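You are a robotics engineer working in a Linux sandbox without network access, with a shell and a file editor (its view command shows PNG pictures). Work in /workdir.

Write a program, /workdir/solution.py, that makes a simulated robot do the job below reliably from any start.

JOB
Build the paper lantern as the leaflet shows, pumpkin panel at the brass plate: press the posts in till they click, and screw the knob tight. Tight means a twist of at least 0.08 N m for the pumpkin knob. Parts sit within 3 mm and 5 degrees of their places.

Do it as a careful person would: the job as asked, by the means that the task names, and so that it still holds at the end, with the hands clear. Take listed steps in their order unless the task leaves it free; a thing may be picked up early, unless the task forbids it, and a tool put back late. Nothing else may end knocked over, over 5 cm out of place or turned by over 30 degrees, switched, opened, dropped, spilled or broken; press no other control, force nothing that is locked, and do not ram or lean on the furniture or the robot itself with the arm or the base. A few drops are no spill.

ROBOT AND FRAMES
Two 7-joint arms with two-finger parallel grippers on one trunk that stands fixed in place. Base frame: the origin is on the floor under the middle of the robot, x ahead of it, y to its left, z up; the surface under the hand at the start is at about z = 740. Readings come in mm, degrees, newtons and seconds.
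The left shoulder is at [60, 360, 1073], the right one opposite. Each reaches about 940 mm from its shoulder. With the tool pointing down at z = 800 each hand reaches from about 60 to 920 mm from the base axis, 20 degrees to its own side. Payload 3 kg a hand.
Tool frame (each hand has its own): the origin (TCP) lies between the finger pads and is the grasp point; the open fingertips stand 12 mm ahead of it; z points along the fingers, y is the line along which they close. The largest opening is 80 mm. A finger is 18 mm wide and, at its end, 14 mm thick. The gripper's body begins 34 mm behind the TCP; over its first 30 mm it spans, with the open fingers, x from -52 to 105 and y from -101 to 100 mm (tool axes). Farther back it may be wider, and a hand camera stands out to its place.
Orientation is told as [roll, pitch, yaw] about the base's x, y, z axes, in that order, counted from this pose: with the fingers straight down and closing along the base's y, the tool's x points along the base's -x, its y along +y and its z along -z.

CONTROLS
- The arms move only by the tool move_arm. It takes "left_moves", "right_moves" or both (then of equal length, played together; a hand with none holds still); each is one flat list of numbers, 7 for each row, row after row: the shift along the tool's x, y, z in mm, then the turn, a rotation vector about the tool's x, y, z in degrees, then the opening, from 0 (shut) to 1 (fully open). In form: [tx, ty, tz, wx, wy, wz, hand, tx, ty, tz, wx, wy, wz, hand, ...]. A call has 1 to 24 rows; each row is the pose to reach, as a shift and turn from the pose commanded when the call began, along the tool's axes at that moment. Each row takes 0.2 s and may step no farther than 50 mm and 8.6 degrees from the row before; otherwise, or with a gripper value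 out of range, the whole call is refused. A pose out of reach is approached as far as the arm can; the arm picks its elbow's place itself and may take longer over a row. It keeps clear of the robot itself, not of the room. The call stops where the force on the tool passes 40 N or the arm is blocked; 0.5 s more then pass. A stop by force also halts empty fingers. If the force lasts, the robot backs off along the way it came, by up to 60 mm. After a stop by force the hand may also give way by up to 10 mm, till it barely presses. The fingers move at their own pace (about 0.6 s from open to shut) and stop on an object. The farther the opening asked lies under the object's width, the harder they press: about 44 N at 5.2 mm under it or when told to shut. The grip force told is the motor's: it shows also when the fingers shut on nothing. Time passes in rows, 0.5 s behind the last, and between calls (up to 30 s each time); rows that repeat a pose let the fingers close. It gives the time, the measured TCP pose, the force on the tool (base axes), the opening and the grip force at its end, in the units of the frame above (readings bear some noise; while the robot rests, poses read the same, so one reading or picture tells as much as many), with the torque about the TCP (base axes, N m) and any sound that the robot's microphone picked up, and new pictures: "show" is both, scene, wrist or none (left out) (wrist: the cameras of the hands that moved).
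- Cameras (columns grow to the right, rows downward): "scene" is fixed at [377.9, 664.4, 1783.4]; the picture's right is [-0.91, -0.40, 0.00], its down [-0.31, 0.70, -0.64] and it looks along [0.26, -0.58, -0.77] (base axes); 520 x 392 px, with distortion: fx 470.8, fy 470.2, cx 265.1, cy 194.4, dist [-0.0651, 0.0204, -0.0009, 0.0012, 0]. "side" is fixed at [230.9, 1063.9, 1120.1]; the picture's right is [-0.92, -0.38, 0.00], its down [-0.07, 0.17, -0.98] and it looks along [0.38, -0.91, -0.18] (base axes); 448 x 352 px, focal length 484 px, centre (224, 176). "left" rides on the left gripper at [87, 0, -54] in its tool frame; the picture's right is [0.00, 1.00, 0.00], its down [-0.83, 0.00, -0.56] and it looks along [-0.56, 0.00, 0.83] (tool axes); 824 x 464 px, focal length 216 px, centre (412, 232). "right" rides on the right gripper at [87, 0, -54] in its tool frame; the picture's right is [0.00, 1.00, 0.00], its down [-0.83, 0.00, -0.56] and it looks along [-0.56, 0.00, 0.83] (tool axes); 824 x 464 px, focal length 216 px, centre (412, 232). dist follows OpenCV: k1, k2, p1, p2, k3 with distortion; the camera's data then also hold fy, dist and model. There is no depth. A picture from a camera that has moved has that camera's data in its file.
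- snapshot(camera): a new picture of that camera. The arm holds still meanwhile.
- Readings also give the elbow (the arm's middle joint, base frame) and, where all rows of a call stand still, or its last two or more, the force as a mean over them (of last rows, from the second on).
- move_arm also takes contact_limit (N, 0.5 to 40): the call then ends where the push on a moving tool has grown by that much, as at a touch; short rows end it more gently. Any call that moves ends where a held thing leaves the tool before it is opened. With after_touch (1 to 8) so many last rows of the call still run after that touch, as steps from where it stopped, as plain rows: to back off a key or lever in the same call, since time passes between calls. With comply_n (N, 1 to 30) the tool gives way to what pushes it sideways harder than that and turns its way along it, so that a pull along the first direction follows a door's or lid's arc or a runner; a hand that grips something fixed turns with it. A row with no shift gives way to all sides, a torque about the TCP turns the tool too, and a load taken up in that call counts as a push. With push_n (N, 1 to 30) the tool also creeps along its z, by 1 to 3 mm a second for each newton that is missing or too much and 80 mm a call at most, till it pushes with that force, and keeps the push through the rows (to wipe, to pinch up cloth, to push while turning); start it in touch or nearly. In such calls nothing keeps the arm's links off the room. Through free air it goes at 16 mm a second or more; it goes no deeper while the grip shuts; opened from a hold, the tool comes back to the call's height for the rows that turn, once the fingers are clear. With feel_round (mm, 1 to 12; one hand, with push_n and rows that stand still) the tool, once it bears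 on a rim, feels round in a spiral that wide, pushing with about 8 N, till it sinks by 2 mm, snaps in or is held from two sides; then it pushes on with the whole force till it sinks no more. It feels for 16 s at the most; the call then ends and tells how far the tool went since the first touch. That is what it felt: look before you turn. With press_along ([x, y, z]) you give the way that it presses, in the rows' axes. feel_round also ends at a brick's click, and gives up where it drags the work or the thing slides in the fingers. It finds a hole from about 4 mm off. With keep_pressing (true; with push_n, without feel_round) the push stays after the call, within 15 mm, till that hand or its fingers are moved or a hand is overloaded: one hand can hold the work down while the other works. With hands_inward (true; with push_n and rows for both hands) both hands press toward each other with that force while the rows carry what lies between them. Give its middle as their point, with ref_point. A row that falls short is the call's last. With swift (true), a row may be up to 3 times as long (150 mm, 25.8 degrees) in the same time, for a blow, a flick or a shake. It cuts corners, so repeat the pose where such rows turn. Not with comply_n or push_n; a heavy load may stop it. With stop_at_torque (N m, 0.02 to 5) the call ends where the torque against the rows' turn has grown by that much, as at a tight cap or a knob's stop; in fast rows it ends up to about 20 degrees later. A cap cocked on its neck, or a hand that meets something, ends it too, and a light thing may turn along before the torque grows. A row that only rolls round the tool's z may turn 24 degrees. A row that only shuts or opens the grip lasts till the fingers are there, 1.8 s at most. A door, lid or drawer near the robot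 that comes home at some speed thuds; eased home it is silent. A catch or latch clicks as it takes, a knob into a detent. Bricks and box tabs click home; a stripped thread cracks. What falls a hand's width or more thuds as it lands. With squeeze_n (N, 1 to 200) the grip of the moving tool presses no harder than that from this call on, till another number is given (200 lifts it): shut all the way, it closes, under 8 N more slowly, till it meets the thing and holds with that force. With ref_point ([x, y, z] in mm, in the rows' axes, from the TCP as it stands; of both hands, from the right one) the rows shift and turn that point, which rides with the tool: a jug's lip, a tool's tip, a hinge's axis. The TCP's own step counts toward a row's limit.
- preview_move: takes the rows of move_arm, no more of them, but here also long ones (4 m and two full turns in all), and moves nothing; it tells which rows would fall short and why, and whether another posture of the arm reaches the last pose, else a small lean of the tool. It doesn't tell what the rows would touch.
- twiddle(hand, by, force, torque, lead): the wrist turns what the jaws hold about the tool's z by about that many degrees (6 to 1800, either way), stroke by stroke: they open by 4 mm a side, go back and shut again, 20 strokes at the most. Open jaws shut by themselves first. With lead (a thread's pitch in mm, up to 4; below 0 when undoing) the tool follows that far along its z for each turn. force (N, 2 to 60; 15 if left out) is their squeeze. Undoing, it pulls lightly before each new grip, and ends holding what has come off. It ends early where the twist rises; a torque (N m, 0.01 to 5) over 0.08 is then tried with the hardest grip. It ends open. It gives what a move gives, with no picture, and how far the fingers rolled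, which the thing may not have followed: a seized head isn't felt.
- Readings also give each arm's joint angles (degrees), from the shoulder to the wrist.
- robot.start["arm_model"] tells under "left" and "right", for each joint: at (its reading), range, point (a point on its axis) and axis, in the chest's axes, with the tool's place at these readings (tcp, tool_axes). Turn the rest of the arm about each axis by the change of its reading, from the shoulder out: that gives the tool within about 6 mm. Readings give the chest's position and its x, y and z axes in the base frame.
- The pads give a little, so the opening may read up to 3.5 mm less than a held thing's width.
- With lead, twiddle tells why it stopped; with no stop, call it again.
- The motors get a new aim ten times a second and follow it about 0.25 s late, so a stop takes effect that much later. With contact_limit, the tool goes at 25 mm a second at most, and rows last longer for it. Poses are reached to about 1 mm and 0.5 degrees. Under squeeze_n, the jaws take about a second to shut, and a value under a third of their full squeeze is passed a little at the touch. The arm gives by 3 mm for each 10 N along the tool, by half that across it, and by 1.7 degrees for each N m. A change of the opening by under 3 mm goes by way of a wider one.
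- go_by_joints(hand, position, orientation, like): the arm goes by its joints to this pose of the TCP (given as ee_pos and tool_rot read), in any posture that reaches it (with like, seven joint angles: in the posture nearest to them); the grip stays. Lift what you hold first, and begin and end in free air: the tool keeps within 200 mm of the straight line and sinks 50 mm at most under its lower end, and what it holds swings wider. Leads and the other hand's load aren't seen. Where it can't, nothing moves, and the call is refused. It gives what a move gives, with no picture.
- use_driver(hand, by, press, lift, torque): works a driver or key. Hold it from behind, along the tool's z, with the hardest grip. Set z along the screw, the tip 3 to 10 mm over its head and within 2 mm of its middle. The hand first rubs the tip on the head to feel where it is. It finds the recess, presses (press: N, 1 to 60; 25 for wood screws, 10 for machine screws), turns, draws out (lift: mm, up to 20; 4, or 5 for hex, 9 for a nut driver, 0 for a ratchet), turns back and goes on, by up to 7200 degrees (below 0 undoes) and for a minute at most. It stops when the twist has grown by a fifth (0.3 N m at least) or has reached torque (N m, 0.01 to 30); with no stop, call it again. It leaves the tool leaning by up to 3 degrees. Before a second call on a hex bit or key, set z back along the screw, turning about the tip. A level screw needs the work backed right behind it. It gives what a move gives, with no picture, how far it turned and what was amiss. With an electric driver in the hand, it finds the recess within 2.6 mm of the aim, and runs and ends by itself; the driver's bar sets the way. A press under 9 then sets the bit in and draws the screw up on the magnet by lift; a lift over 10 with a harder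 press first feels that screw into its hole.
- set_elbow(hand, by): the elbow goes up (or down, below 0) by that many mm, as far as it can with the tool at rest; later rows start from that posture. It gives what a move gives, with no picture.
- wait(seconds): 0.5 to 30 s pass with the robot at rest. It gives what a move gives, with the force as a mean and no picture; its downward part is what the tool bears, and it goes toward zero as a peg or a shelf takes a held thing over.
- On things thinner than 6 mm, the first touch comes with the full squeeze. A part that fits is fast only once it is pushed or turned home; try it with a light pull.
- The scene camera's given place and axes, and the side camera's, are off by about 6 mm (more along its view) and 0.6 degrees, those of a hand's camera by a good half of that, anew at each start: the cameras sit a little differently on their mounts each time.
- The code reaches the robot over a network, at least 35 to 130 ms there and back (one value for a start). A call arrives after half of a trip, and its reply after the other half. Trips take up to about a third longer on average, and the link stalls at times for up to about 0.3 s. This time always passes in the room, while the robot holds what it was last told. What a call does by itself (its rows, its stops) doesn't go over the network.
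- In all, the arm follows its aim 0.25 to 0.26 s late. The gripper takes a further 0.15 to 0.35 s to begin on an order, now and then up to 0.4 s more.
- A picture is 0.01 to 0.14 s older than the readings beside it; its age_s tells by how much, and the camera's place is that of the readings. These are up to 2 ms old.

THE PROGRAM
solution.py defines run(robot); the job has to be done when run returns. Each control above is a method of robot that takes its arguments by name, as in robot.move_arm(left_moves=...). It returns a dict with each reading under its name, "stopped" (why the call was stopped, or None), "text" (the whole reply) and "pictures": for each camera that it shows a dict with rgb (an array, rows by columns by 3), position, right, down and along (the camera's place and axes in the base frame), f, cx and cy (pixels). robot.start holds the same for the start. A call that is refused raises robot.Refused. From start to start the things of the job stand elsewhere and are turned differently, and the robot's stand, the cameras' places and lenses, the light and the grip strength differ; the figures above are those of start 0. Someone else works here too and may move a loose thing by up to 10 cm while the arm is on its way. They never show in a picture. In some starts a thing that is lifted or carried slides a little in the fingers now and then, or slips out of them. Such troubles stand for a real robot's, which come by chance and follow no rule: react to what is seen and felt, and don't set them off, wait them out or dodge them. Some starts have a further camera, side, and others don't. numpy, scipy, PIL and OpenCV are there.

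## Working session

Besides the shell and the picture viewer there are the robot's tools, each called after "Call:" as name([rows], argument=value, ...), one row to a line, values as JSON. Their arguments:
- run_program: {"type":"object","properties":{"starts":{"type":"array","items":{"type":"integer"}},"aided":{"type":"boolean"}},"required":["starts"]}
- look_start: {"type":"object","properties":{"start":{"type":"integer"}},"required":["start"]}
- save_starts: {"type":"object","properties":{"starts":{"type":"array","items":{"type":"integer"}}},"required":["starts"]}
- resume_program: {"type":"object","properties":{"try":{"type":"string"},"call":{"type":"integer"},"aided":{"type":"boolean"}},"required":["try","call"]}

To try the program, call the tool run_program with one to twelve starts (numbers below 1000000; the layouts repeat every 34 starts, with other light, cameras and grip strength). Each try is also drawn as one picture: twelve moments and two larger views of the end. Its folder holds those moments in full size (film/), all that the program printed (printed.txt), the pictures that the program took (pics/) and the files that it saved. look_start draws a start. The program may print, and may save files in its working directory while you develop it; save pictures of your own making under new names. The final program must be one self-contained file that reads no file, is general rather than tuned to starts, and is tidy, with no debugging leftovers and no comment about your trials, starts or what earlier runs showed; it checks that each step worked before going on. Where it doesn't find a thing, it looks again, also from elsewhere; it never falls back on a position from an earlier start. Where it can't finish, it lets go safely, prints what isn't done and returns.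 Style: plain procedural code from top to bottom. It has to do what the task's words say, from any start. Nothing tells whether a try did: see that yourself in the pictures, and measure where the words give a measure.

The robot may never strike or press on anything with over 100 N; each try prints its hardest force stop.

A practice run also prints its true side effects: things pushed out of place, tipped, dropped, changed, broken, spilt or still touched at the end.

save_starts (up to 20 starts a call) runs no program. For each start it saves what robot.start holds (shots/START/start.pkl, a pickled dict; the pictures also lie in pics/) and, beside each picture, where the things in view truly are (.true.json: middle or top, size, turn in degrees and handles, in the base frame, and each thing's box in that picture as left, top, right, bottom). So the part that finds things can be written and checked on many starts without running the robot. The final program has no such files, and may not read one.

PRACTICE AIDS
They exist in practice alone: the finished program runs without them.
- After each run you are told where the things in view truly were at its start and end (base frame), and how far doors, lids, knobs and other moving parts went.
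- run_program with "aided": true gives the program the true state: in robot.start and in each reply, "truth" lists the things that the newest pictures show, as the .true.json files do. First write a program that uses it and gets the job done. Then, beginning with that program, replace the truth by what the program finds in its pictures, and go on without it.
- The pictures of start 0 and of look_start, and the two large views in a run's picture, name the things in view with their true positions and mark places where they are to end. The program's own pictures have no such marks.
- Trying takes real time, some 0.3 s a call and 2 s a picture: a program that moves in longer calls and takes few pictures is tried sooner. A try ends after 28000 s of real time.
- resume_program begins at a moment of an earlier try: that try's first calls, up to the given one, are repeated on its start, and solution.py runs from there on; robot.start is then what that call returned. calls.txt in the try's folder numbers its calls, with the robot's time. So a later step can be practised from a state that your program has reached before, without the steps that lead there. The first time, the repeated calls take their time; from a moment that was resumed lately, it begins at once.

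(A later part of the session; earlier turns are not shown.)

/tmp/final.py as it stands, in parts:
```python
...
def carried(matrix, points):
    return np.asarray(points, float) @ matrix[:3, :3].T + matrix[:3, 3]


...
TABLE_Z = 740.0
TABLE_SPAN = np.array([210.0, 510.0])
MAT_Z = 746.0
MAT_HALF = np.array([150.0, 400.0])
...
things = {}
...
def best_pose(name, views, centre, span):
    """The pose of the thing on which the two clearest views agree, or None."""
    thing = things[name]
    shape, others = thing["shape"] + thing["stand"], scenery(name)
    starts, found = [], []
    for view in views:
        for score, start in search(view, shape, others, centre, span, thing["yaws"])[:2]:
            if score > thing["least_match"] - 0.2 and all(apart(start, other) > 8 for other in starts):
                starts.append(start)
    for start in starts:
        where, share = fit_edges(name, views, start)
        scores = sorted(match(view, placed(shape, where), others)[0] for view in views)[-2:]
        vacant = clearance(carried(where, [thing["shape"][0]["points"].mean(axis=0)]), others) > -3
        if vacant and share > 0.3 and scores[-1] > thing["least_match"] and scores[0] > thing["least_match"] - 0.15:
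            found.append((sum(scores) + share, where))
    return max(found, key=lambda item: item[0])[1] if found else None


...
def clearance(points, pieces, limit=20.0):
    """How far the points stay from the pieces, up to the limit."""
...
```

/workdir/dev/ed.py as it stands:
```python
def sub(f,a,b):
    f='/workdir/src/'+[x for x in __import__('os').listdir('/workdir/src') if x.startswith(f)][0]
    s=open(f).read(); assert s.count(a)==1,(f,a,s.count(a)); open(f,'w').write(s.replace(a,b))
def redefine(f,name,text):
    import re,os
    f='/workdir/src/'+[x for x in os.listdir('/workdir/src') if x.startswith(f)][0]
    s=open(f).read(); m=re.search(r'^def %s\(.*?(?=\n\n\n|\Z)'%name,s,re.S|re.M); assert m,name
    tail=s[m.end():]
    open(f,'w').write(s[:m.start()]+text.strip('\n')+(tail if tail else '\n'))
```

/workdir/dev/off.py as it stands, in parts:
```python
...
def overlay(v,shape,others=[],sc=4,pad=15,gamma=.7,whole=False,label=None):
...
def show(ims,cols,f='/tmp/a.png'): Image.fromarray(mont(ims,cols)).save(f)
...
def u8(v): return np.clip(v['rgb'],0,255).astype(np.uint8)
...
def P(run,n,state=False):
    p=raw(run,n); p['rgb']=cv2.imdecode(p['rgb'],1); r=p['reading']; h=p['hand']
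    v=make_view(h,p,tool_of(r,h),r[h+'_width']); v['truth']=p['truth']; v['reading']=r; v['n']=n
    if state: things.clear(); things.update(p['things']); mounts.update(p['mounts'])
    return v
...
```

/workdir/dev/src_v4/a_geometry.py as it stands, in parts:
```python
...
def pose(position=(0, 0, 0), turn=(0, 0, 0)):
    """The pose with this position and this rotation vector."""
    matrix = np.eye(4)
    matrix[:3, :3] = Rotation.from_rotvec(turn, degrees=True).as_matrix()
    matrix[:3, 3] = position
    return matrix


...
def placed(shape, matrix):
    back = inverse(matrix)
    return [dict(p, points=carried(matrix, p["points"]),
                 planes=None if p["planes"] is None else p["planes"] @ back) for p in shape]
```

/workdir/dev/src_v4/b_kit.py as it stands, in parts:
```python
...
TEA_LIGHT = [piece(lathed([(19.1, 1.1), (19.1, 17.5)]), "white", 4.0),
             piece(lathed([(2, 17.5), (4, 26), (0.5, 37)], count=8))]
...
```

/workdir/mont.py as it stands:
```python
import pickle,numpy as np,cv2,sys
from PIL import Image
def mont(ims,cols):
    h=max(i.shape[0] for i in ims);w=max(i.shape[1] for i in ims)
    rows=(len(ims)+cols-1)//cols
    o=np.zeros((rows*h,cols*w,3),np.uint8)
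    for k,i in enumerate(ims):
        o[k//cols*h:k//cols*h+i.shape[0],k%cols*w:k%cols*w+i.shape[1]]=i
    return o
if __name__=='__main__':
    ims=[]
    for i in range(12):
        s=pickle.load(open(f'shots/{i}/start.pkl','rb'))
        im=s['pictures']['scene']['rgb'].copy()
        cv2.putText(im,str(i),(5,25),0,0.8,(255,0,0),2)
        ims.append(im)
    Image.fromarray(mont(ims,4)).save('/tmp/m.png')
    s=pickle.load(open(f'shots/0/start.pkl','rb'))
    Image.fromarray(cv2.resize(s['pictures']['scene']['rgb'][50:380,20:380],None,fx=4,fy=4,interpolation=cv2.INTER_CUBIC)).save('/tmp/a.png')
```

Call:
run_program(starts=[2040,2042,2049,2050,2051,2052,2054,2055,2065,2067,2068,2069], aided=true)

```text
start 2040: the program ran to its end; ended at 725 s after 433 calls; force stops 0; side effects: none; picture: runs/028_start2040/film.png
truly, at the start (base frame, mm): battery tea light middle [578.0, 15.0, 759.0], turned 50.0 degrees; pumpkin lantern panel middle [845.0, 165.0, 800.0], turned -90.0 degrees; bat lantern panel middle [845.0, -305.0, 800.0], turned -90.0 degrees; leaf lantern panel middle [845.0, 295.0, 800.0], turned -90.0 degrees; acorn lantern panel middle [845.0, -175.0, 800.0], turned -90.0 degrees; lantern roof middle [734.0, -306.0, 771.0], turned 150.0 degrees; corner post middle [690.0, 335.0, 812.0], turned -90.0 degrees; corner post middle [690.0, 273.0, 812.0], turned -90.0 degrees; corner post middle [690.0, 211.0, 812.0], turned -90.0 degrees; corner post middle [690.0, 149.0, 812.0], turned -90.0 degrees; pumpkin knob middle [710.0, -111.0, 760.0], turned -132.0 degrees; lantern project board middle [760.0, -5.0, 754.0], turned -90.0 degrees; lantern foot middle [790.0, -5.0, 757.0], turned -90.0 degrees
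truly, at the end (base frame, mm): battery tea light middle [728.0, 16.0, 780.0], turned 45.0 degrees; pumpkin lantern panel middle [680.0, 20.0, 816.0], turned -94.0 degrees; bat lantern panel middle [723.0, -30.0, 816.0], turned -4.0 degrees; leaf lantern panel middle [773.0, 13.0, 816.0], turned 86.0 degrees; acorn lantern panel middle [730.0, 63.0, 816.0], turned 176.0 degrees; lantern roof middle [727.0, 16.0, 897.0], turned 174.0 degrees; corner post middle [683.0, 67.0, 816.0], turned -94.0 degrees; corner post middle [676.0, -27.0, 816.0], turned -94.0 degrees; corner post middle [777.0, 60.0, 816.0], turned -94.0 degrees; corner post middle [770.0, -34.0, 816.0], turned -95.0 degrees; pumpkin knob middle [727.0, 16.0, 928.0], turned 18.0 degrees
The lantern is built, and its knob is tight.
c146 p41 SLID post 4; c319 p86 MOVED knob
real 1244 cpu 50 calls 433

start 2042: the program ran to its end; ended at 672 s after 434 calls; force stops 0; side effects: none; picture: runs/028_start2042/film.png
truly, at the start (base frame, mm): battery tea light middle [691.0, -412.0, 763.0], turned 38.0 degrees; pumpkin lantern panel middle [795.0, 165.0, 800.0], turned -90.0 degrees; bat lantern panel middle [795.0, -305.0, 800.0], turned -90.0 degrees; leaf lantern panel middle [795.0, 295.0, 800.0], turned -90.0 degrees; acorn lantern panel middle [795.0, -175.0, 800.0], turned -90.0 degrees; lantern roof middle [645.0, -295.0, 771.0], turned -90.0 degrees; corner post middle [640.0, 335.0, 812.0], turned -90.0 degrees; corner post middle [640.0, 273.0, 812.0], turned -90.0 degrees; corner post middle [640.0, 211.0, 812.0], turned -90.0 degrees; corner post middle [640.0, 149.0, 812.0], turned -90.0 degrees; pumpkin knob middle [668.0, -192.0, 760.0], turned 120.0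 degrees; lantern project board middle [710.0, -5.0, 754.0], turned -90.0 degrees; lantern foot middle [740.0, -5.0, 757.0], turned -90.0 degrees
truly, at the end (base frame, mm): battery tea light middle [723.0, 6.0, 780.0], turned -54.0 degrees; pumpkin lantern panel middle [675.0, 8.0, 816.0], turned -92.0 degrees; bat lantern panel middle [720.0, -41.0, 816.0], turned -3.0 degrees; leaf lantern panel middle [769.0, 3.0, 816.0], turned 87.0 degrees; acorn lantern panel middle [724.0, 53.0, 816.0], turned 177.0 degrees; lantern roof middle [722.0, 6.0, 897.0], turned -94.0 degrees; corner post middle [677.0, 55.0, 816.0], turned -93.0 degrees; corner post middle [673.0, -39.0, 816.0], turned -93.0 degrees; corner post middle [771.0, 51.0, 816.0], turned -93.0 degrees; corner post middle [767.0, -43.0, 816.0], turned -93.0 degrees; pumpkin knob middle [722.0, 6.0, 928.0], turned -86.0 degrees
The lantern is built, and its knob is tight.
c130 p36 MISS post 3
real 1192 cpu 49 calls 434

start 2049: the program ran to its end; ended at 767 s after 469 calls; force stops 0; side effects: none; picture: runs/028_start2049/film.png
truly, at the start (base frame, mm): battery tea light middle [585.0, -139.0, 764.0], turned 82.0 degrees; pumpkin lantern panel middle [795.0, 65.0, 800.0], turned -90.0 degrees; bat lantern panel middle [795.0, -405.0, 800.0], turned -90.0 degrees; leaf lantern panel middle [795.0, 195.0, 800.0], turned -90.0 degrees; acorn lantern panel middle [795.0, -275.0, 800.0], turned -90.0 degrees; lantern roof middle [604.0, -459.0, 771.0], turned 102.0 degrees; corner post middle [640.0, 235.0, 812.0], turned -90.0 degrees; corner post middle [640.0, 173.0, 812.0], turned -90.0 degrees; corner post middle [640.0, 111.0, 812.0], turned -90.0 degrees;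 corner post middle [640.0, 49.0, 812.0], turned -90.0 degrees; pumpkin knob middle [691.0, -297.0, 760.0], turned 10.0 degrees; lantern project board middle [710.0, -105.0, 754.0], turned -90.0 degrees; lantern foot middle [740.0, -105.0, 757.0], turned -90.0 degrees
truly, at the end (base frame, mm): battery tea light middle [690.0, -59.0, 780.0], turned -24.0 degrees; pumpkin lantern panel middle [643.0, -58.0, 816.0], turned -91.0 degrees; bat lantern panel middle [689.0, -105.0, 816.0], turned -1.0 degrees; leaf lantern panel middle [738.0, -59.0, 816.0], turned 89.0 degrees; acorn lantern panel middle [691.0, -12.0, 816.0], turned 179.0 degrees; lantern roof middle [690.0, -58.0, 897.0], turned 88.0 degrees; corner post middle [644.0, -10.0, 816.0], turned -91.0 degrees; corner post middle [642.0, -104.0, 816.0], turned -91.0 degrees; corner post middle [738.0, -12.0, 816.0], turned -91.0 degrees; corner post middle [736.0, -106.0, 816.0], turned -91.0 degrees; pumpkin knob middle [690.0, -58.0, 928.0], turned 162.0 degrees
The lantern is built, and its knob is tight.
c171 p48 MISS post 4; c192 p53 MOVED tea light; c196 p54 MOVED tea light; c204 p55 MOVED tea light
real 1305 cpu 52 calls 469

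start 2050: the program ran to its end; ended at 673 s after 419 calls; force stops 0; side effects: none; picture: runs/028_start2050/film.png
truly, at the start (base frame, mm): battery tea light middle [743.0, -138.0, 764.0], turned -21.0 degrees; pumpkin lantern panel middle [795.0, 165.0, 800.0], turned -90.0 degrees; bat lantern panel middle [795.0, -305.0, 800.0], turned -90.0 degrees; leaf lantern panel middle [795.0, 295.0, 800.0], turned -90.0 degrees; acorn lantern panel middle [795.0, -175.0, 800.0], turned -90.0 degrees; lantern roof middle [694.0, -365.0, 771.0], turned -165.0 degrees; corner post middle [640.0, 335.0, 812.0], turned -90.0 degrees; corner post middle [640.0, 273.0, 812.0], turned -90.0 degrees; corner post middle [640.0, 211.0, 812.0], turned -90.0 degrees; corner post middle [640.0, 149.0, 812.0], turned -90.0 degrees; pumpkin knob middle [666.0, -137.0, 760.0], turned 135.0 degrees; lantern project board middle [710.0, -5.0, 754.0], turned -90.0 degrees; lantern foot middle [740.0, -5.0, 757.0], turned -90.0 degrees
truly, at the end (base frame, mm): battery tea light middle [728.0, 8.0, 780.0], turned 25.0 degrees; pumpkin lantern panel middle [679.0, 10.0, 816.0], turned -92.0 degrees; bat lantern panel middle [725.0, -38.0, 816.0], turned -2.0 degrees; leaf lantern panel middle [774.0, 7.0, 816.0], turned 88.0 degrees; acorn lantern panel middle [729.0, 55.0, 816.0], turned 178.0 degrees; lantern roof middle [727.0, 9.0, 897.0], turned 177.0 degrees; corner post middle [682.0, 58.0, 816.0], turned -92.0 degrees; corner post middle [678.0, -36.0, 816.0], turned -92.0 degrees; corner post middle [776.0, 54.0, 816.0], turned -92.0 degrees; corner post middle [772.0, -40.0, 816.0], turned -92.0 degrees; pumpkin knob middle [727.0, 9.0,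 928.0], turned -101.0 degrees
The lantern is built, and its knob is tight.

real 1254 cpu 53 calls 419

start 2051: the program ran to its end; ended at 671 s after 432 calls; force stops 0; side effects: none; picture: runs/028_start2051/film.png
truly, at the start (base frame, mm): battery tea light middle [767.0, -347.0, 764.0], turned 67.0 degrees; pumpkin lantern panel middle [795.0, 215.0, 800.0], turned -90.0 degrees; bat lantern panel middle [795.0, -255.0, 800.0], turned -90.0 degrees; leaf lantern panel middle [795.0, 345.0, 800.0], turned -90.0 degrees; acorn lantern panel middle [795.0, -125.0, 800.0], turned -90.0 degrees; lantern roof middle [697.0, -217.0, 771.0], turned 95.0 degrees; corner post middle [640.0, 385.0, 812.0], turned -90.0 degrees; corner post middle [640.0, 323.0, 812.0], turned -90.0 degrees; corner post middle [640.0, 261.0, 812.0], turned -90.0 degrees; corner post middle [640.0, 199.0, 812.0], turned -90.0 degrees; pumpkin knob middle [682.0, -88.0, 760.0], turned -77.0 degrees; lantern project board middle [710.0, 45.0, 754.0], turned -90.0 degrees; lantern foot middle [740.0, 45.0, 757.0], turned -90.0 degrees
truly, at the end (base frame, mm): battery tea light middle [710.0, 44.0, 780.0], turned 34.0 degrees; pumpkin lantern panel middle [662.0, 46.0, 816.0], turned -93.0 degrees; bat lantern panel middle [707.0, -3.0, 816.0], turned -3.0 degrees; leaf lantern panel middle [757.0, 42.0, 816.0], turned 87.0 degrees; acorn lantern panel middle [712.0, 91.0, 816.0], turned 177.0 degrees; lantern roof middle [710.0, 44.0, 897.0], turned 86.0 degrees; corner post middle [665.0, 93.0, 816.0], turned -93.0 degrees; corner post middle [660.0, 0.0, 816.0], turned -92.0 degrees; corner post middle [759.0, 89.0, 816.0], turned -92.0 degrees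; corner post middle [754.0, -5.0, 816.0], turned -93.0 degrees; pumpkin knob middle [710.0, 44.0, 928.0], turned 21.0 degrees
The lantern is built, and its knob is tight.
c157 p45 MISS post 4
real 1204 cpu 49 calls 432

start 2052: the program ran to its end; ended at 679 s after 438 calls; force stops 0; side effects: none; picture: runs/028_start2052/film.png
truly, at the start (base frame, mm): battery tea light middle [570.0, -115.0, 759.0], turned 160.0 degrees; pumpkin lantern panel middle [845.0, 115.0, 800.0], turned -90.0 degrees; bat lantern panel middle [845.0, -355.0, 800.0], turned -90.0 degrees; leaf lantern panel middle [845.0, 245.0, 800.0], turned -90.0 degrees; acorn lantern panel middle [845.0, -225.0, 800.0], turned -90.0 degrees; lantern roof middle [731.0, -324.0, 771.0], turned -94.0 degrees; corner post middle [690.0, 285.0, 812.0], turned -90.0 degrees; corner post middle [690.0, 223.0, 812.0], turned -90.0 degrees; corner post middle [690.0, 161.0, 812.0], turned -90.0 degrees; corner post middle [690.0, 99.0, 812.0], turned -90.0 degrees; pumpkin knob middle [713.0, -160.0, 760.0], turned -40.0 degrees; lantern project board middle [760.0, -55.0, 754.0], turned -90.0 degrees; lantern foot middle [790.0, -55.0, 757.0], turned -90.0 degrees
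truly, at the end (base frame, mm): battery tea light middle [710.0, -12.0, 780.0], turned 159.0 degrees; pumpkin lantern panel middle [664.0, -11.0, 816.0], turned -91.0 degrees; bat lantern panel middle [711.0, -58.0, 816.0], turned -1.0 degrees; leaf lantern panel middle [758.0, -13.0, 816.0], turned 89.0 degrees; acorn lantern panel middle [711.0, 36.0, 816.0], turned 179.0 degrees; lantern roof middle [711.0, -12.0, 897.0], turned -91.0 degrees; corner post middle [665.0, 36.0, 816.0], turned -91.0 degrees; corner post middle [663.0, -58.0, 816.0], turned -91.0 degrees; corner post middle [759.0, 35.0, 816.0], turned -91.0 degrees; corner post middle [757.0, -59.0, 816.0], turned -91.0 degrees; pumpkin knob middle [711.0, -12.0, 928.0], turned 55.0 degrees
The lantern is built, and its knob is tight.
c152 p42 MISS post 4; c160 p45 MISS post 4
real 1191 cpu 53 calls 438

start 2054: the program ran to its end; ended at 858 s after 550 calls; force stops 0; side effects: none; picture: runs/028_start2054/film.png
truly, at the start (base frame, mm): battery tea light middle [854.0, -129.0, 764.0], turned 18.0 degrees; pumpkin lantern panel middle [795.0, 165.0, 800.0], turned -90.0 degrees; bat lantern panel middle [795.0, -305.0, 800.0], turned -90.0 degrees; leaf lantern panel middle [795.0, 295.0, 800.0], turned -90.0 degrees; acorn lantern panel middle [795.0, -175.0, 800.0], turned -90.0 degrees; lantern roof middle [589.0, -219.0, 771.0], turned -88.0 degrees; corner post middle [640.0, 335.0, 812.0], turned -90.0 degrees; corner post middle [640.0, 273.0, 812.0], turned -90.0 degrees; corner post middle [640.0, 211.0, 812.0], turned -90.0 degrees; corner post middle [640.0, 149.0, 812.0], turned -90.0 degrees; pumpkin knob middle [757.0, -231.0, 760.0], turned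 76.0 degrees; lantern foot middle [740.0, -5.0, 757.0], turned -90.0 degrees; lantern project board middle [710.0, -5.0, 754.0], turned -90.0 degrees
truly, at the end (base frame, mm): battery tea light middle [721.0, 2.0, 780.0], turned 22.0 degrees; pumpkin lantern panel middle [674.0, 4.0, 816.0], turned -93.0 degrees; bat lantern panel middle [719.0, -45.0, 816.0], turned -3.0 degrees; leaf lantern panel middle [767.0, 0.0, 816.0], turned 88.0 degrees; acorn lantern panel middle [723.0, 50.0, 816.0], turned 177.0 degrees; lantern roof middle [721.0, 2.0, 897.0], turned -94.0 degrees; corner post middle [676.0, 51.0, 816.0], turned -93.0 degrees; corner post middle [672.0, -43.0, 816.0], turned -92.0 degrees; corner post middle [770.0, 47.0, 816.0], turned -2.0 degrees; corner post middle [765.0, -47.0, 816.0], turned -93.0 degrees; pumpkin knob middle [721.0, 2.0, 928.0], turned -131.0 degrees
The lantern is built, and its knob is tight.
c101 p27 LOST post 2; c178 p48 OFFER post 2; c186 p51 TAKEN post 2; c222 p59 SLID post 3; c293 p80 MISS tea light; c302 p84 MISS tea light
real 1410 cpu 74 calls 550

start 2055: the program ran to its end; ended at 674 s after 421 calls; force stops 0; side effects: none; picture: runs/028_start2055/film.png
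truly, at the start (base frame, mm): battery tea light middle [550.0, -363.0, 762.0], turned -170.0 degrees; pumpkin lantern panel middle [795.0, 115.0, 800.0], turned -90.0 degrees; bat lantern panel middle [795.0, -355.0, 800.0], turned -90.0 degrees; leaf lantern panel middle [795.0, 245.0, 800.0], turned -90.0 degrees; acorn lantern panel middle [795.0, -225.0, 800.0], turned -90.0 degrees; lantern roof middle [691.0, -348.0, 771.0], turned 97.0 degrees; corner post middle [640.0, 285.0, 812.0], turned -90.0 degrees; corner post middle [640.0, 223.0, 812.0], turned -90.0 degrees; corner post middle [640.0, 161.0, 812.0], turned -90.0 degrees; corner post middle [640.0, 99.0, 812.0], turned -90.0 degrees; pumpkin knob middle [697.0, -177.0, 760.0], turned 104.0 degrees; lantern project board middle [710.0, -55.0, 754.0], turned -90.0 degrees; lantern foot middle [740.0, -55.0, 757.0], turned -90.0 degrees; lantern leaflet middle [996.0, -56.0, 873.0], turned -87.0 degrees
truly, at the end (base frame, mm): battery tea light middle [698.0, -37.0, 780.0], turned -174.0 degrees; pumpkin lantern panel middle [651.0, -35.0, 816.0], turned -93.0 degrees; bat lantern panel middle [696.0, -84.0, 816.0], turned -3.0 degrees; leaf lantern panel middle [745.0, -41.0, 816.0], turned 86.0 degrees; acorn lantern panel middle [701.0, 9.0, 816.0], turned 176.0 degrees; lantern roof middle [699.0, -38.0, 897.0], turned 85.0 degrees; corner post middle [655.0, 12.0, 816.0], turned -93.0 degrees; corner post middle [649.0, -82.0, 816.0], turned -94.0 degrees; corner post middle [748.0, 6.0, 816.0], turned -93.0 degrees; corner post middle [743.0, -87.0, 816.0], turned -94.0 degrees; pumpkin knob middle [699.0, -38.0, 928.0], turned 179.0 degrees
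The lantern is built, and its knob is tight.

real 1189 cpu 50 calls 421

start 2065: the program ran to its end; ended at 731 s after 436 calls; force stops 0; side effects: none; picture: runs/028_start2065/film.png
truly, at the start (base frame, mm): battery tea light middle [602.0, -168.0, 763.0], turned 53.0 degrees; pumpkin lantern panel middle [845.0, 115.0, 800.0], turned -90.0 degrees; bat lantern panel middle [845.0, -355.0, 800.0], turned -90.0 degrees; leaf lantern panel middle [845.0, 245.0, 800.0], turned -90.0 degrees; acorn lantern panel middle [845.0, -225.0, 800.0], turned -90.0 degrees; lantern roof middle [694.0, -427.0, 771.0], turned -61.0 degrees; corner post middle [690.0, 285.0, 812.0], turned -90.0 degrees; corner post middle [690.0, 223.0, 812.0], turned -90.0 degrees; corner post middle [690.0, 161.0, 812.0], turned -90.0 degrees; corner post middle [690.0, 99.0, 812.0], turned -90.0 degrees; pumpkin knob middle [797.0, -258.0, 760.0], turned -46.0 degrees; lantern project board middle [760.0, -55.0, 754.0], turned -90.0 degrees; lantern foot middle [790.0, -55.0, 757.0], turned -90.0 degrees
truly, at the end (base frame, mm): battery tea light middle [710.0, -18.0, 780.0], turned 48.0 degrees; pumpkin lantern panel middle [663.0, -16.0, 816.0], turned -93.0 degrees; bat lantern panel middle [708.0, -65.0, 816.0], turned -3.0 degrees; leaf lantern panel middle [757.0, -21.0, 816.0], turned 87.0 degrees; acorn lantern panel middle [712.0, 28.0, 816.0], turned 177.0 degrees; lantern roof middle [710.0, -18.0, 897.0], turned -94.0 degrees; corner post middle [665.0, 31.0, 816.0], turned -93.0 degrees; corner post middle [661.0, -63.0, 816.0], turned -93.0 degrees; corner post middle [759.0, 26.0, 816.0], turned -93.0 degrees; corner post middle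 [755.0, -68.0, 816.0], turned -93.0 degrees; pumpkin knob middle [710.0, -18.0, 928.0], turned 107.0 degrees
The lantern is built, and its knob is tight.
c129 p36 MISS post 3
real 1277 cpu 49 calls 436

start 2067: the program ran to its end; ended at 687 s after 428 calls; force stops 0; side effects: none; picture: runs/028_start2067/film.png
truly, at the start (base frame, mm): battery tea light middle [591.0, 54.0, 761.0], turned 13.0 degrees; pumpkin lantern panel middle [845.0, 165.0, 800.0], turned -90.0 degrees; bat lantern panel middle [845.0, -305.0, 800.0], turned -90.0 degrees; leaf lantern panel middle [845.0, 295.0, 800.0], turned -90.0 degrees; acorn lantern panel middle [845.0, -175.0, 800.0], turned -90.0 degrees; lantern roof middle [724.0, -365.0, 771.0], turned 124.0 degrees; corner post middle [690.0, 335.0, 812.0], turned -90.0 degrees; corner post middle [690.0, 273.0, 812.0], turned -90.0 degrees; corner post middle [690.0, 211.0, 812.0], turned -90.0 degrees; corner post middle [690.0, 149.0, 812.0], turned -90.0 degrees; pumpkin knob middle [722.0, -242.0, 760.0], turned 2.0 degrees
truly, at the end (base frame, mm): battery tea light middle [725.0, 12.0, 780.0], turned 12.0 degrees; pumpkin lantern panel middle [678.0, 10.0, 816.0], turned -89.0 degrees; bat lantern panel middle [725.0, -35.0, 816.0], turned 1.0 degrees; leaf lantern panel middle [771.0, 12.0, 816.0], turned 91.0 degrees; acorn lantern panel middle [724.0, 58.0, 816.0], turned -179.0 degrees; lantern roof middle [724.0, 12.0, 897.0], turned 90.0 degrees; corner post middle [677.0, 58.0, 816.0], turned -89.0 degrees; corner post middle [678.0, -36.0, 816.0], turned -89.0 degrees; corner post middle [771.0, 59.0, 816.0], turned -89.0 degrees; corner post middle [772.0, -35.0,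 816.0], turned 91.0 degrees; pumpkin knob middle [724.0, 12.0, 928.0], turned 159.0 degrees
The lantern is built, and its knob is tight.
c150 p43 SLID post 4
real 1229 cpu 50 calls 428

start 2068: the program ran to its end; ended at 699 s after 442 calls; force stops 0; side effects: none; picture: runs/028_start2068/film.png
truly, at the start (base frame, mm): battery tea light middle [593.0, 56.0, 762.0], turned -167.0 degrees; pumpkin lantern panel middle [845.0, 165.0, 800.0], turned -90.0 degrees; bat lantern panel middle [845.0, -305.0, 800.0], turned -90.0 degrees; leaf lantern panel middle [845.0, 295.0, 800.0], turned -90.0 degrees; acorn lantern panel middle [845.0, -175.0, 800.0], turned -90.0 degrees; lantern roof middle [699.0, -365.0, 771.0], turned 81.0 degrees; corner post middle [690.0, 335.0, 812.0], turned -90.0 degrees; corner post middle [690.0, 273.0, 812.0], turned -90.0 degrees; corner post middle [690.0, 211.0, 812.0], turned -90.0 degrees; corner post middle [690.0, 149.0, 812.0], turned -90.0 degrees; pumpkin knob middle [745.0, -102.0, 760.0], turned -56.0 degrees
truly, at the end (base frame, mm): battery tea light middle [723.0, 12.0, 780.0], turned -175.0 degrees; pumpkin lantern panel middle [676.0, 18.0, 816.0], turned -97.0 degrees; bat lantern panel middle [717.0, -35.0, 816.0], turned -7.0 degrees; leaf lantern panel middle [769.0, 6.0, 816.0], turned 82.0 degrees; acorn lantern panel middle [729.0, 58.0, 816.0], turned 173.0 degrees; lantern roof middle [723.0, 12.0, 897.0], turned 81.0 degrees; corner post middle [682.0, 64.0, 816.0], turned -97.0 degrees; corner post middle [670.0, -29.0, 816.0], turned -97.0 degrees; corner post middle [776.0, 52.0, 816.0], turned -97.0 degrees; corner post middle [763.0, -41.0, 816.0], turned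 -98.0 degrees; pumpkin knob middle [723.0, 12.0, 928.0], turned 167.0 degrees
The lantern is built, and its knob is tight.

real 1270 cpu 50 calls 442

start 2069: the program ran to its end; ended at 674 s after 419 calls; force stops 0; side effects: none; picture: runs/028_start2069/film.png
truly, at the start (base frame, mm): battery tea light middle [553.0, -193.0, 763.0], turned -15.0 degrees; pumpkin lantern panel middle [795.0, 115.0, 800.0], turned -90.0 degrees; bat lantern panel middle [795.0, -355.0, 800.0], turned -90.0 degrees; leaf lantern panel middle [795.0, 245.0, 800.0], turned -90.0 degrees; acorn lantern panel middle [795.0, -225.0, 800.0], turned -90.0 degrees; lantern roof middle [619.0, -336.0, 771.0], turned -84.0 degrees; corner post middle [640.0, 285.0, 812.0], turned -90.0 degrees; corner post middle [640.0, 223.0, 812.0], turned -90.0 degrees; corner post middle [640.0, 161.0, 812.0], turned -90.0 degrees; corner post middle [640.0, 99.0, 812.0], turned -90.0 degrees; pumpkin knob middle [745.0, -221.0, 760.0], turned 143.0 degrees; lantern project board middle [710.0, -55.0, 754.0], turned -90.0 degrees; lantern foot middle [740.0, -55.0, 757.0], turned -90.0 degrees
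truly, at the end (base frame, mm): battery tea light middle [707.0, -27.0, 780.0], turned -16.0 degrees; pumpkin lantern panel middle [660.0, -25.0, 816.0], turned -92.0 degrees; bat lantern panel middle [704.0, -73.0, 816.0], turned -2.0 degrees; leaf lantern panel middle [753.0, -29.0, 816.0], turned 88.0 degrees; acorn lantern panel middle [708.0, 21.0, 816.0], turned 177.0 degrees; lantern roof middle [706.0, -27.0, 897.0], turned -94.0 degrees; corner post middle [662.0, 23.0, 816.0], turned -93.0 degrees; corner post middle [657.0, -71.0, 816.0], turned -92.0 degrees; corner post middle [756.0, 18.0, 816.0], turned -92.0 degrees; corner post middle [751.0, -76.0, 816.0], turned -93.0 degrees; pumpkin knob middle [706.0, -27.0, 928.0], turned -64.0 degrees
The lantern is built, and its knob is tight.

real 1190 cpu 48 calls 419
```

```bash
cd /workdir; ls runs | tail -13 | tr '\n' ' '; echo; echo == 2049; grep -E "tea" runs/028_start2049/log.txt | cut -c1-170 | tail -28; echo == 2054; grep -E "tea|stopped in" runs/028_start2054/log.txt | cut -c1-200 | tail -32
```

```text
027_start29 028_start2040 028_start2042 028_start2049 028_start2050 028_start2051 028_start2052 028_start2054 028_start2055 028_start2065 028_start2067 028_start2068 028_start2069 
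== 2049
288s c189 p52 measure tea light <588.6 -220.5 745.1|0.0 -0.2 0.2> 1.00 1.00
      TRUE p53 battery tea light (657.0, -178.0, 764.0) 82.0 0
293s c192 p53 measure tea light <584.8 -226.2 745.3|-13.8 13.9 0.1> 0.44 0.00
293s c192 p53 candidate tea light <664.4 -176.7 742.2|0.1 -0.7 0.2> 0.91 [0.67]
293s c192 p53 candidate tea light <488.5 -297.6 744.0|19.8 -2.8 -0.3> 0.50 [0.70]
293s c192 p53 MOVED tea light
295s c193 p53 plan tea light right 75 [ 487.59 -304.25  762.37   19.83   -2.89   74.69] 0 -75 9.00 [ 0.   0.  19.5] 0
299s c196 p54 measure tea light <487.0 -302.6 742.5|5.9 -17.1 -3.1> 0.05 0.00
299s c196 p54 candidate tea light <662.6 -170.0 741.9|-0.1 0.0 0.2> 0.89 [0.73]
299s c196 p54 MOVED tea light
301s c197 p54 plan tea light left 255 [ 654.84 -167.93  761.39   -0.11    0.03 -104.81] -8 -255 9.00 [ 0.   0.  19.5] 0
312s c204 p55 measure tea light <656.2 -179.2 745.4|0.3 -0.2 0.2> 1.00 0.82
312s c204 p55 MOVED tea light
314s c205 p55 plan tea light right 105 [ 656.14 -179.33  764.85    0.35   -0.2   105.19] 0 -105 9.00 [ 0.   0.  19.5] 0
322s c210 p56 measure tea light <656.9 -178.3 744.8|0.3 -0.1 0.2> 0.97 0.94
328s c213 p57 measure tea light <656.4 -178.0 745.6|0.2 0.1 0.2> 0.98 0.93
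330s c215 p58 measure tea light <656.5 -177.9 745.7|0.4 0.0 0.2> 1.00 0.95
333s c216 p58 closed tea light 35.9 <-0.2 1.4 1.0|-0.1 -0.1 -0.1>
      TRUE p59 battery tea light (684.0, -57.0, 914.0) -22.0 0
340s c220 p59 held tea light <-0.0 0.2 -0.1|-0.0 0.0 -0.0> 0.72
      TRUE p61 battery tea light (688.0, -57.0, 819.0) -23.0 0
342s c223 p61 held tea light <0.1 0.0 0.0|-0.0 0.0 -0.0> 0.76
347s c226 p62 lowered tea light -0.38 <-0.2 -0.3 0.4|-0.1 0.1 -0.0> [-0.4 -0.5 -0.3] [-0.02 -0.02 -0.01] 
      TRUE p63 battery tea light (685.0, -58.0, 780.0) -23.0 0
352s c230 p63 sits tea light <0.3 -0.7 -0.2|0.0 0.0 0.0> 0.80
      TRUE p99 battery tea light (687.0, -58.0, 780.0) -22.0 0
      TRUE p103 battery tea light (689.0, -58.0, 780.0) -23.0 0
      TRUE p107 battery tea light (690.0, -59.0, 780.0) -24.0 0
== 2054
425s c277 p74 measure tea light <699.6 -359.8 745.2|-0.0 0.2 0.1> 1.00 1.00
431s c280 p75 measure tea light <699.7 -359.7 745.7|-0.1 -0.2 0.1> 1.00 0.96
433s c282 p76 measure tea light <699.9 -359.7 745.7|-0.1 -0.4 0.1> 1.00 0.94
435s c283 p76 closed tea light 36.3 <0.3 -0.2 0.1|0.1 -0.3 0.1>
      TRUE p77 battery tea light (718.0, -1.0, 911.0) 24.0 0
441s c287 p77 held tea light <0.0 -0.1 -0.0|0.0 0.0 -0.0> 0.69
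      TRUE p79 battery tea light (718.0, 0.0, 819.0) 24.0 0
443s c290 p79 held tea light <0.1 -0.0 0.0|0.0 0.0 0.0> 0.85
446s c292 p79 lowered tea light 4.78 <-1.2 0.6 -4.8|-0.1 0.0 0.2> [-0.1 -0.4  1. ] [ 0.01  0.01 -0.02] 
      TRUE p80 battery tea light (719.0, 0.0, 785.0) 24.0 0
446s c293 p80 held tea light <0.1 -0.0 -0.1|0.0 -0.0 -0.0> 1.00
446s c293 p80 MISS tea light 5
      TRUE p81 battery tea light (716.0, -2.0, 909.0) 25.0 1
448s c296 p81 held tea light <-0.0 -0.0 -0.1|0.0 0.0 -0.0> 0.67
      TRUE p83 battery tea light (716.0, 1.0, 816.0) 25.0 0
450s c299 p83 held tea light <0.1 -0.0 -0.0|0.0 0.0 -0.0> 0.83
454s c301 p83 lowered tea light 5.70 <-1.0 -0.2 -5.7|0.1 -0.2 -0.1> [ 0.2  0.  -0.5] [ 0.01 -0.02 -0.01] 
      TRUE p84 battery tea light (720.0, 0.0, 786.0) 25.0 0
454s c302 p84 held tea light <0.0 0.0 0.0|-0.0 0.0 -0.0> 0.98
454s c302 p84 MISS tea light 6
      TRUE p85 battery tea light (720.0, -1.0, 913.0) 25.0 0
456s c305 p85 held tea light <-0.1 0.0 -0.1|0.0 0.0 -0.0> 0.69
      TRUE p87 battery tea light (719.0, 0.0, 816.0) 25.0 0
458s c308 p87 held tea light <0.1 -0.0 -0.0|0.0 0.0 -0.0> 0.82
463s c310 p87 lowered tea light 0.25 <-0.3 0.9 -0.3|-0.1 0.0 0.0> [0.8 0.1 0.7] [ 0.02  0.   -0.01] 
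      TRUE p88 battery tea light (719.0, 1.0, 780.0) 25.0 0
467s c314 p88 sits tea light <1.1 0.6 -0.3|-0.0 0.0 -0.0> 1.00
      TRUE p100 battery tea light (720.0, 0.0, 780.0) 24.0 0
      TRUE p112 battery tea light (719.0, -1.0, 780.0) 24.0 0
      TRUE p134 battery tea light (721.0, 1.0, 780.0) 24.0 0
      >> stopped in row 14 (right hand): the torque grew by the amount asked; the commanded pose is now the measured one
      TRUE p136 battery tea light (721.0, 2.0, 780.0) 22.0 0
```

```bash
cd /workdir; for s in 2042 2049 2051 2052 2065; do echo == $s; grep -B1 -E "MISS post" runs/028_start$s/log.txt | grep lowered | cut -c1-200; done; echo; for d in runs/028_*; do echo -n "$(basename $d) "; grep "twist" $d/log.txt | tail -1 | cut -c1-70; done
```

```text
== 2042
== 2049
== 2051
== 2052
== 2065

028_start2040 716s c426 p103 twist [-0.03 -0.01  0.26] [-0.5 -1.6  6.5] 27.1 <726.8 
028_start2042 662s c426 p99 twist [-0.07 -0.01  0.29] [-0.2  0.3  6. ] 27.0 <722.7 6
028_start2049 758s c462 p110 twist [-0.07  0.03  0.21] [ 0.5 -0.3  8.9] 27.4 <691.1 
028_start2050 662s c412 p97 twist [-0.13  0.07  0.19] [-0.4  0.   7.7] 27.2 <728.1 9
028_start2051 660s c424 p103 twist [-0.01 -0.01  0.27] [0.8 0.3 6.7] 27.1 <710.4 44.
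028_start2052 668s c431 p105 twist [0.06 0.01 0.26] [-0.1  0.6  7.6] 27.7 <711.8 -11
028_start2054 847s c543 p135 twist [0.01 0.01 0.39] [-1.1 -0.8  5.3] 27.4 <720.1 1.8
028_start2055 663s c414 p97 twist [0.01 0.01 0.21] [0.3 0.  6.5] 28.1 <698.3 -37.7 9
028_start2065 720s c429 p103 twist [-0.13 -0.06  0.19] [ 2.  -1.   7.2] 27.6 <709.8 
028_start2067 676s c421 p99 twist [ 0.02 -0.01  0.22] [0.3 0.7 4.8] 27.5 <723.6 11.5
028_start2068 690s c435 p101 twist [0.  0.  0.3] [-0.7 -1.1  7.2] 27.5 <723.5 11.5 9
028_start2069 665s c412 p96 twist [-0.06  0.02  0.31] [-1.2  0.   6.5] 27.5 <707.4 -
```

```bash
cd /workdir; for s in 2042 2049 2051 2052 2065; do echo == $s; grep -E "lowered post|MISS post" runs/028_start$s/log.txt | cut -c1-150 | grep -B1 -A1 MISS | grep -v '^--'; done; cd dev; python - <<'E'
from off import *
v=P((28,2049),53,state=True)
a=overlay(v,placed(TEA_LIGHT,pose((488.5,-297.6,744),(19.8,-2.8,-0.3))),whole=True,sc=1,gamma=1)
v=P((28,2049),54)
show([a,u8(v)],2)
E
```

```text
== 2042
198s c129 p35 lowered post 3 8.59 <-0.8 -0.4 -8.6|-0.2 0.1 -0.2> [-0.1  0.4 -0.3] [ 0.03 -0.02  0.  ] 
198s c130 p36 MISS post 3 9
207s c138 p38 lowered post 3 -0.04 <-0.6 -0.3 0.0|-0.1 -0.1 0.1> [-3.6  3.4 10.5] [0.14 0.12 0.03] heard: snap
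== 2049
263s c170 p47 lowered post 4 10.25 <-0.3 -0.9 -10.2|0.0 0.2 -0.1> [0.1 0.6 0.2] [0.   0.04 0.  ] 
263s c171 p48 MISS post 4 10
273s c179 p50 lowered post 4 0.31 <0.4 0.0 -0.3|-0.0 -0.2 -0.1> [-2.4  5.1 15.1] [ 0.14  0.14 -0.04] heard: snap
== 2051
232s c156 p44 lowered post 4 10.36 <-2.3 -1.5 -10.4|-0.1 -0.2 0.1> [1.  0.1 0.6] [-0.03  0.01 -0.03] 
232s c157 p45 MISS post 4 10
242s c165 p47 lowered post 4 0.07 <0.1 -0.0 -0.1|0.1 0.1 0.1> [-2.9  2.7 10.3] [ 0.13  0.2  -0.01] heard: snap
== 2052
230s c151 p41 lowered post 4 9.78 <0.1 0.4 -9.8|0.2 -0.1 0.2> [ 0.4 -0.4  0.4] [-0.04 -0.06  0.  ] 
230s c152 p42 MISS post 4 10
238s c159 p44 lowered post 4 9.73 <0.4 -1.3 -9.7|-0.2 0.2 0.2> [-0.2  0.6  1.2] [ 0.01  0.   -0.02] 
238s c160 p45 MISS post 4 10
248s c168 p47 lowered post 4 -0.03 <0.3 0.3 0.0|0.1 -0.3 0.1> [-4.5  3.4 13.4] [0.11 0.05 0.  ] heard: snap
== 2065
208s c128 p35 lowered post 3 10.19 <-2.3 -0.8 -10.2|-0.1 -0.1 -0.0> [-0.3  0.   0.2] [ 0.01 -0.02  0.  ] 
208s c129 p36 MISS post 3 10
218s c136 p38 lowered post 3 0.19 <-0.1 -1.0 -0.2|0.0 0.1 -0.2> [0.5 0.6 1.3] [ 0.09 -0.14  0.03] heard: snap
```

View /tmp/a.png

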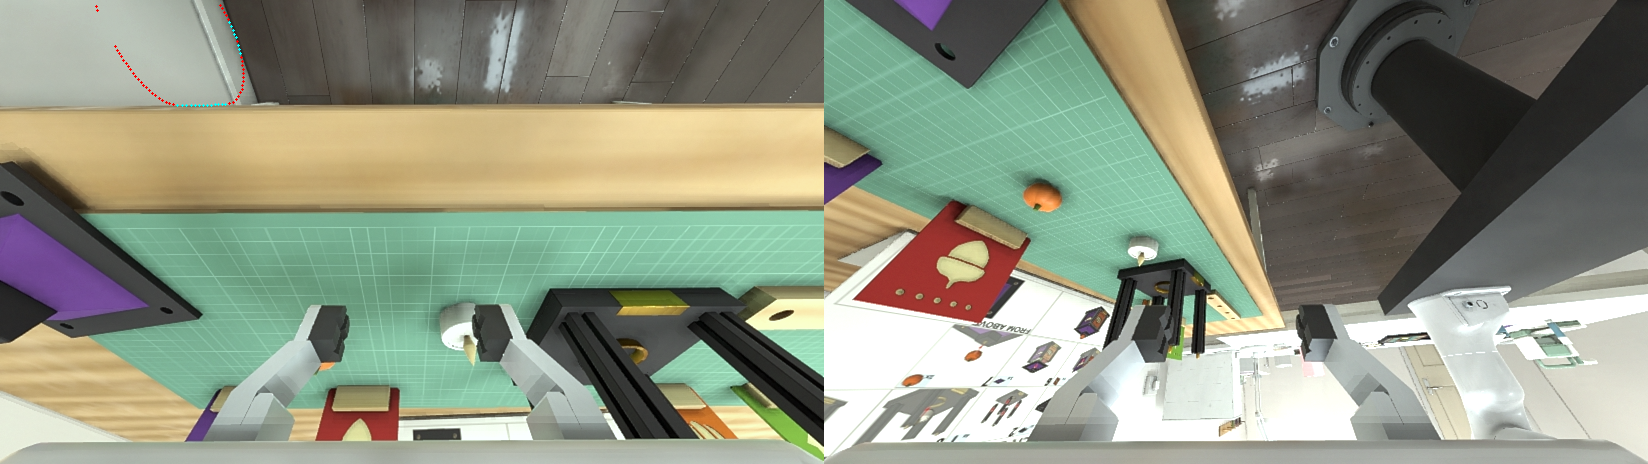

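```bash
cd /workdir; python - <<'E'
import sys; sys.path.insert(0,'dev')
from ed import *
sub('b','''TABLE_SPAN = np.array([210.0, 510.0])
''','''# Counted from the mat's middle: the part of the table that is searched, and its front edge.
TABLE_SPAN = np.array([210.0, 510.0])
TABLE_FRONT = -205.0
''')
sub('e','''        vacant = clearance(carried(where, [thing["shape"][0]["points"].mean(axis=0)]), others) > -3
        if vacant and share > 0.3 and scores[-1] > thing["least_match"] and scores[0] > thing["least_match"] - 0.15:
''','''        middle = carried(where, [thing["shape"][0]["points"].mean(axis=0)])
        possible = clearance(middle, others) > -3 and middle[0, 0] > things["mat"]["pose"][0, 3] + TABLE_FRONT
        if possible and share > 0.3 and scores[-1] > thing["least_match"] and scores[0] > thing["least_match"] - 0.15:
''')
E
python dev/final.py && python -c "import solution" && sed -n 1,12p solution.py && grep -nE "note|pickle|open\(|truth|TODO|debug" solution.py; md5sum solution.py; cp solution.py dev/final_a.py
```

```text
/workdir/solution.py 1373 lines
"""Builds the paper lantern: posts, tea light, four panels, roof and knob.

Every part is modelled as a few convex pieces. The same pieces serve to find the part in
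the hand cameras' pictures, to measure its pose by its edges, and to keep the hands clear.
Lengths are in mm, angles in degrees, and poses are 4 x 4 matrices in the base frame.
"""
import itertools

import cv2
import numpy as np
from scipy.ndimage import gaussian_filter1d, map_coordinates
from scipy.spatial import ConvexHull
9320f5fbc5c8b69695089fdbbfe37256  solution.py
```

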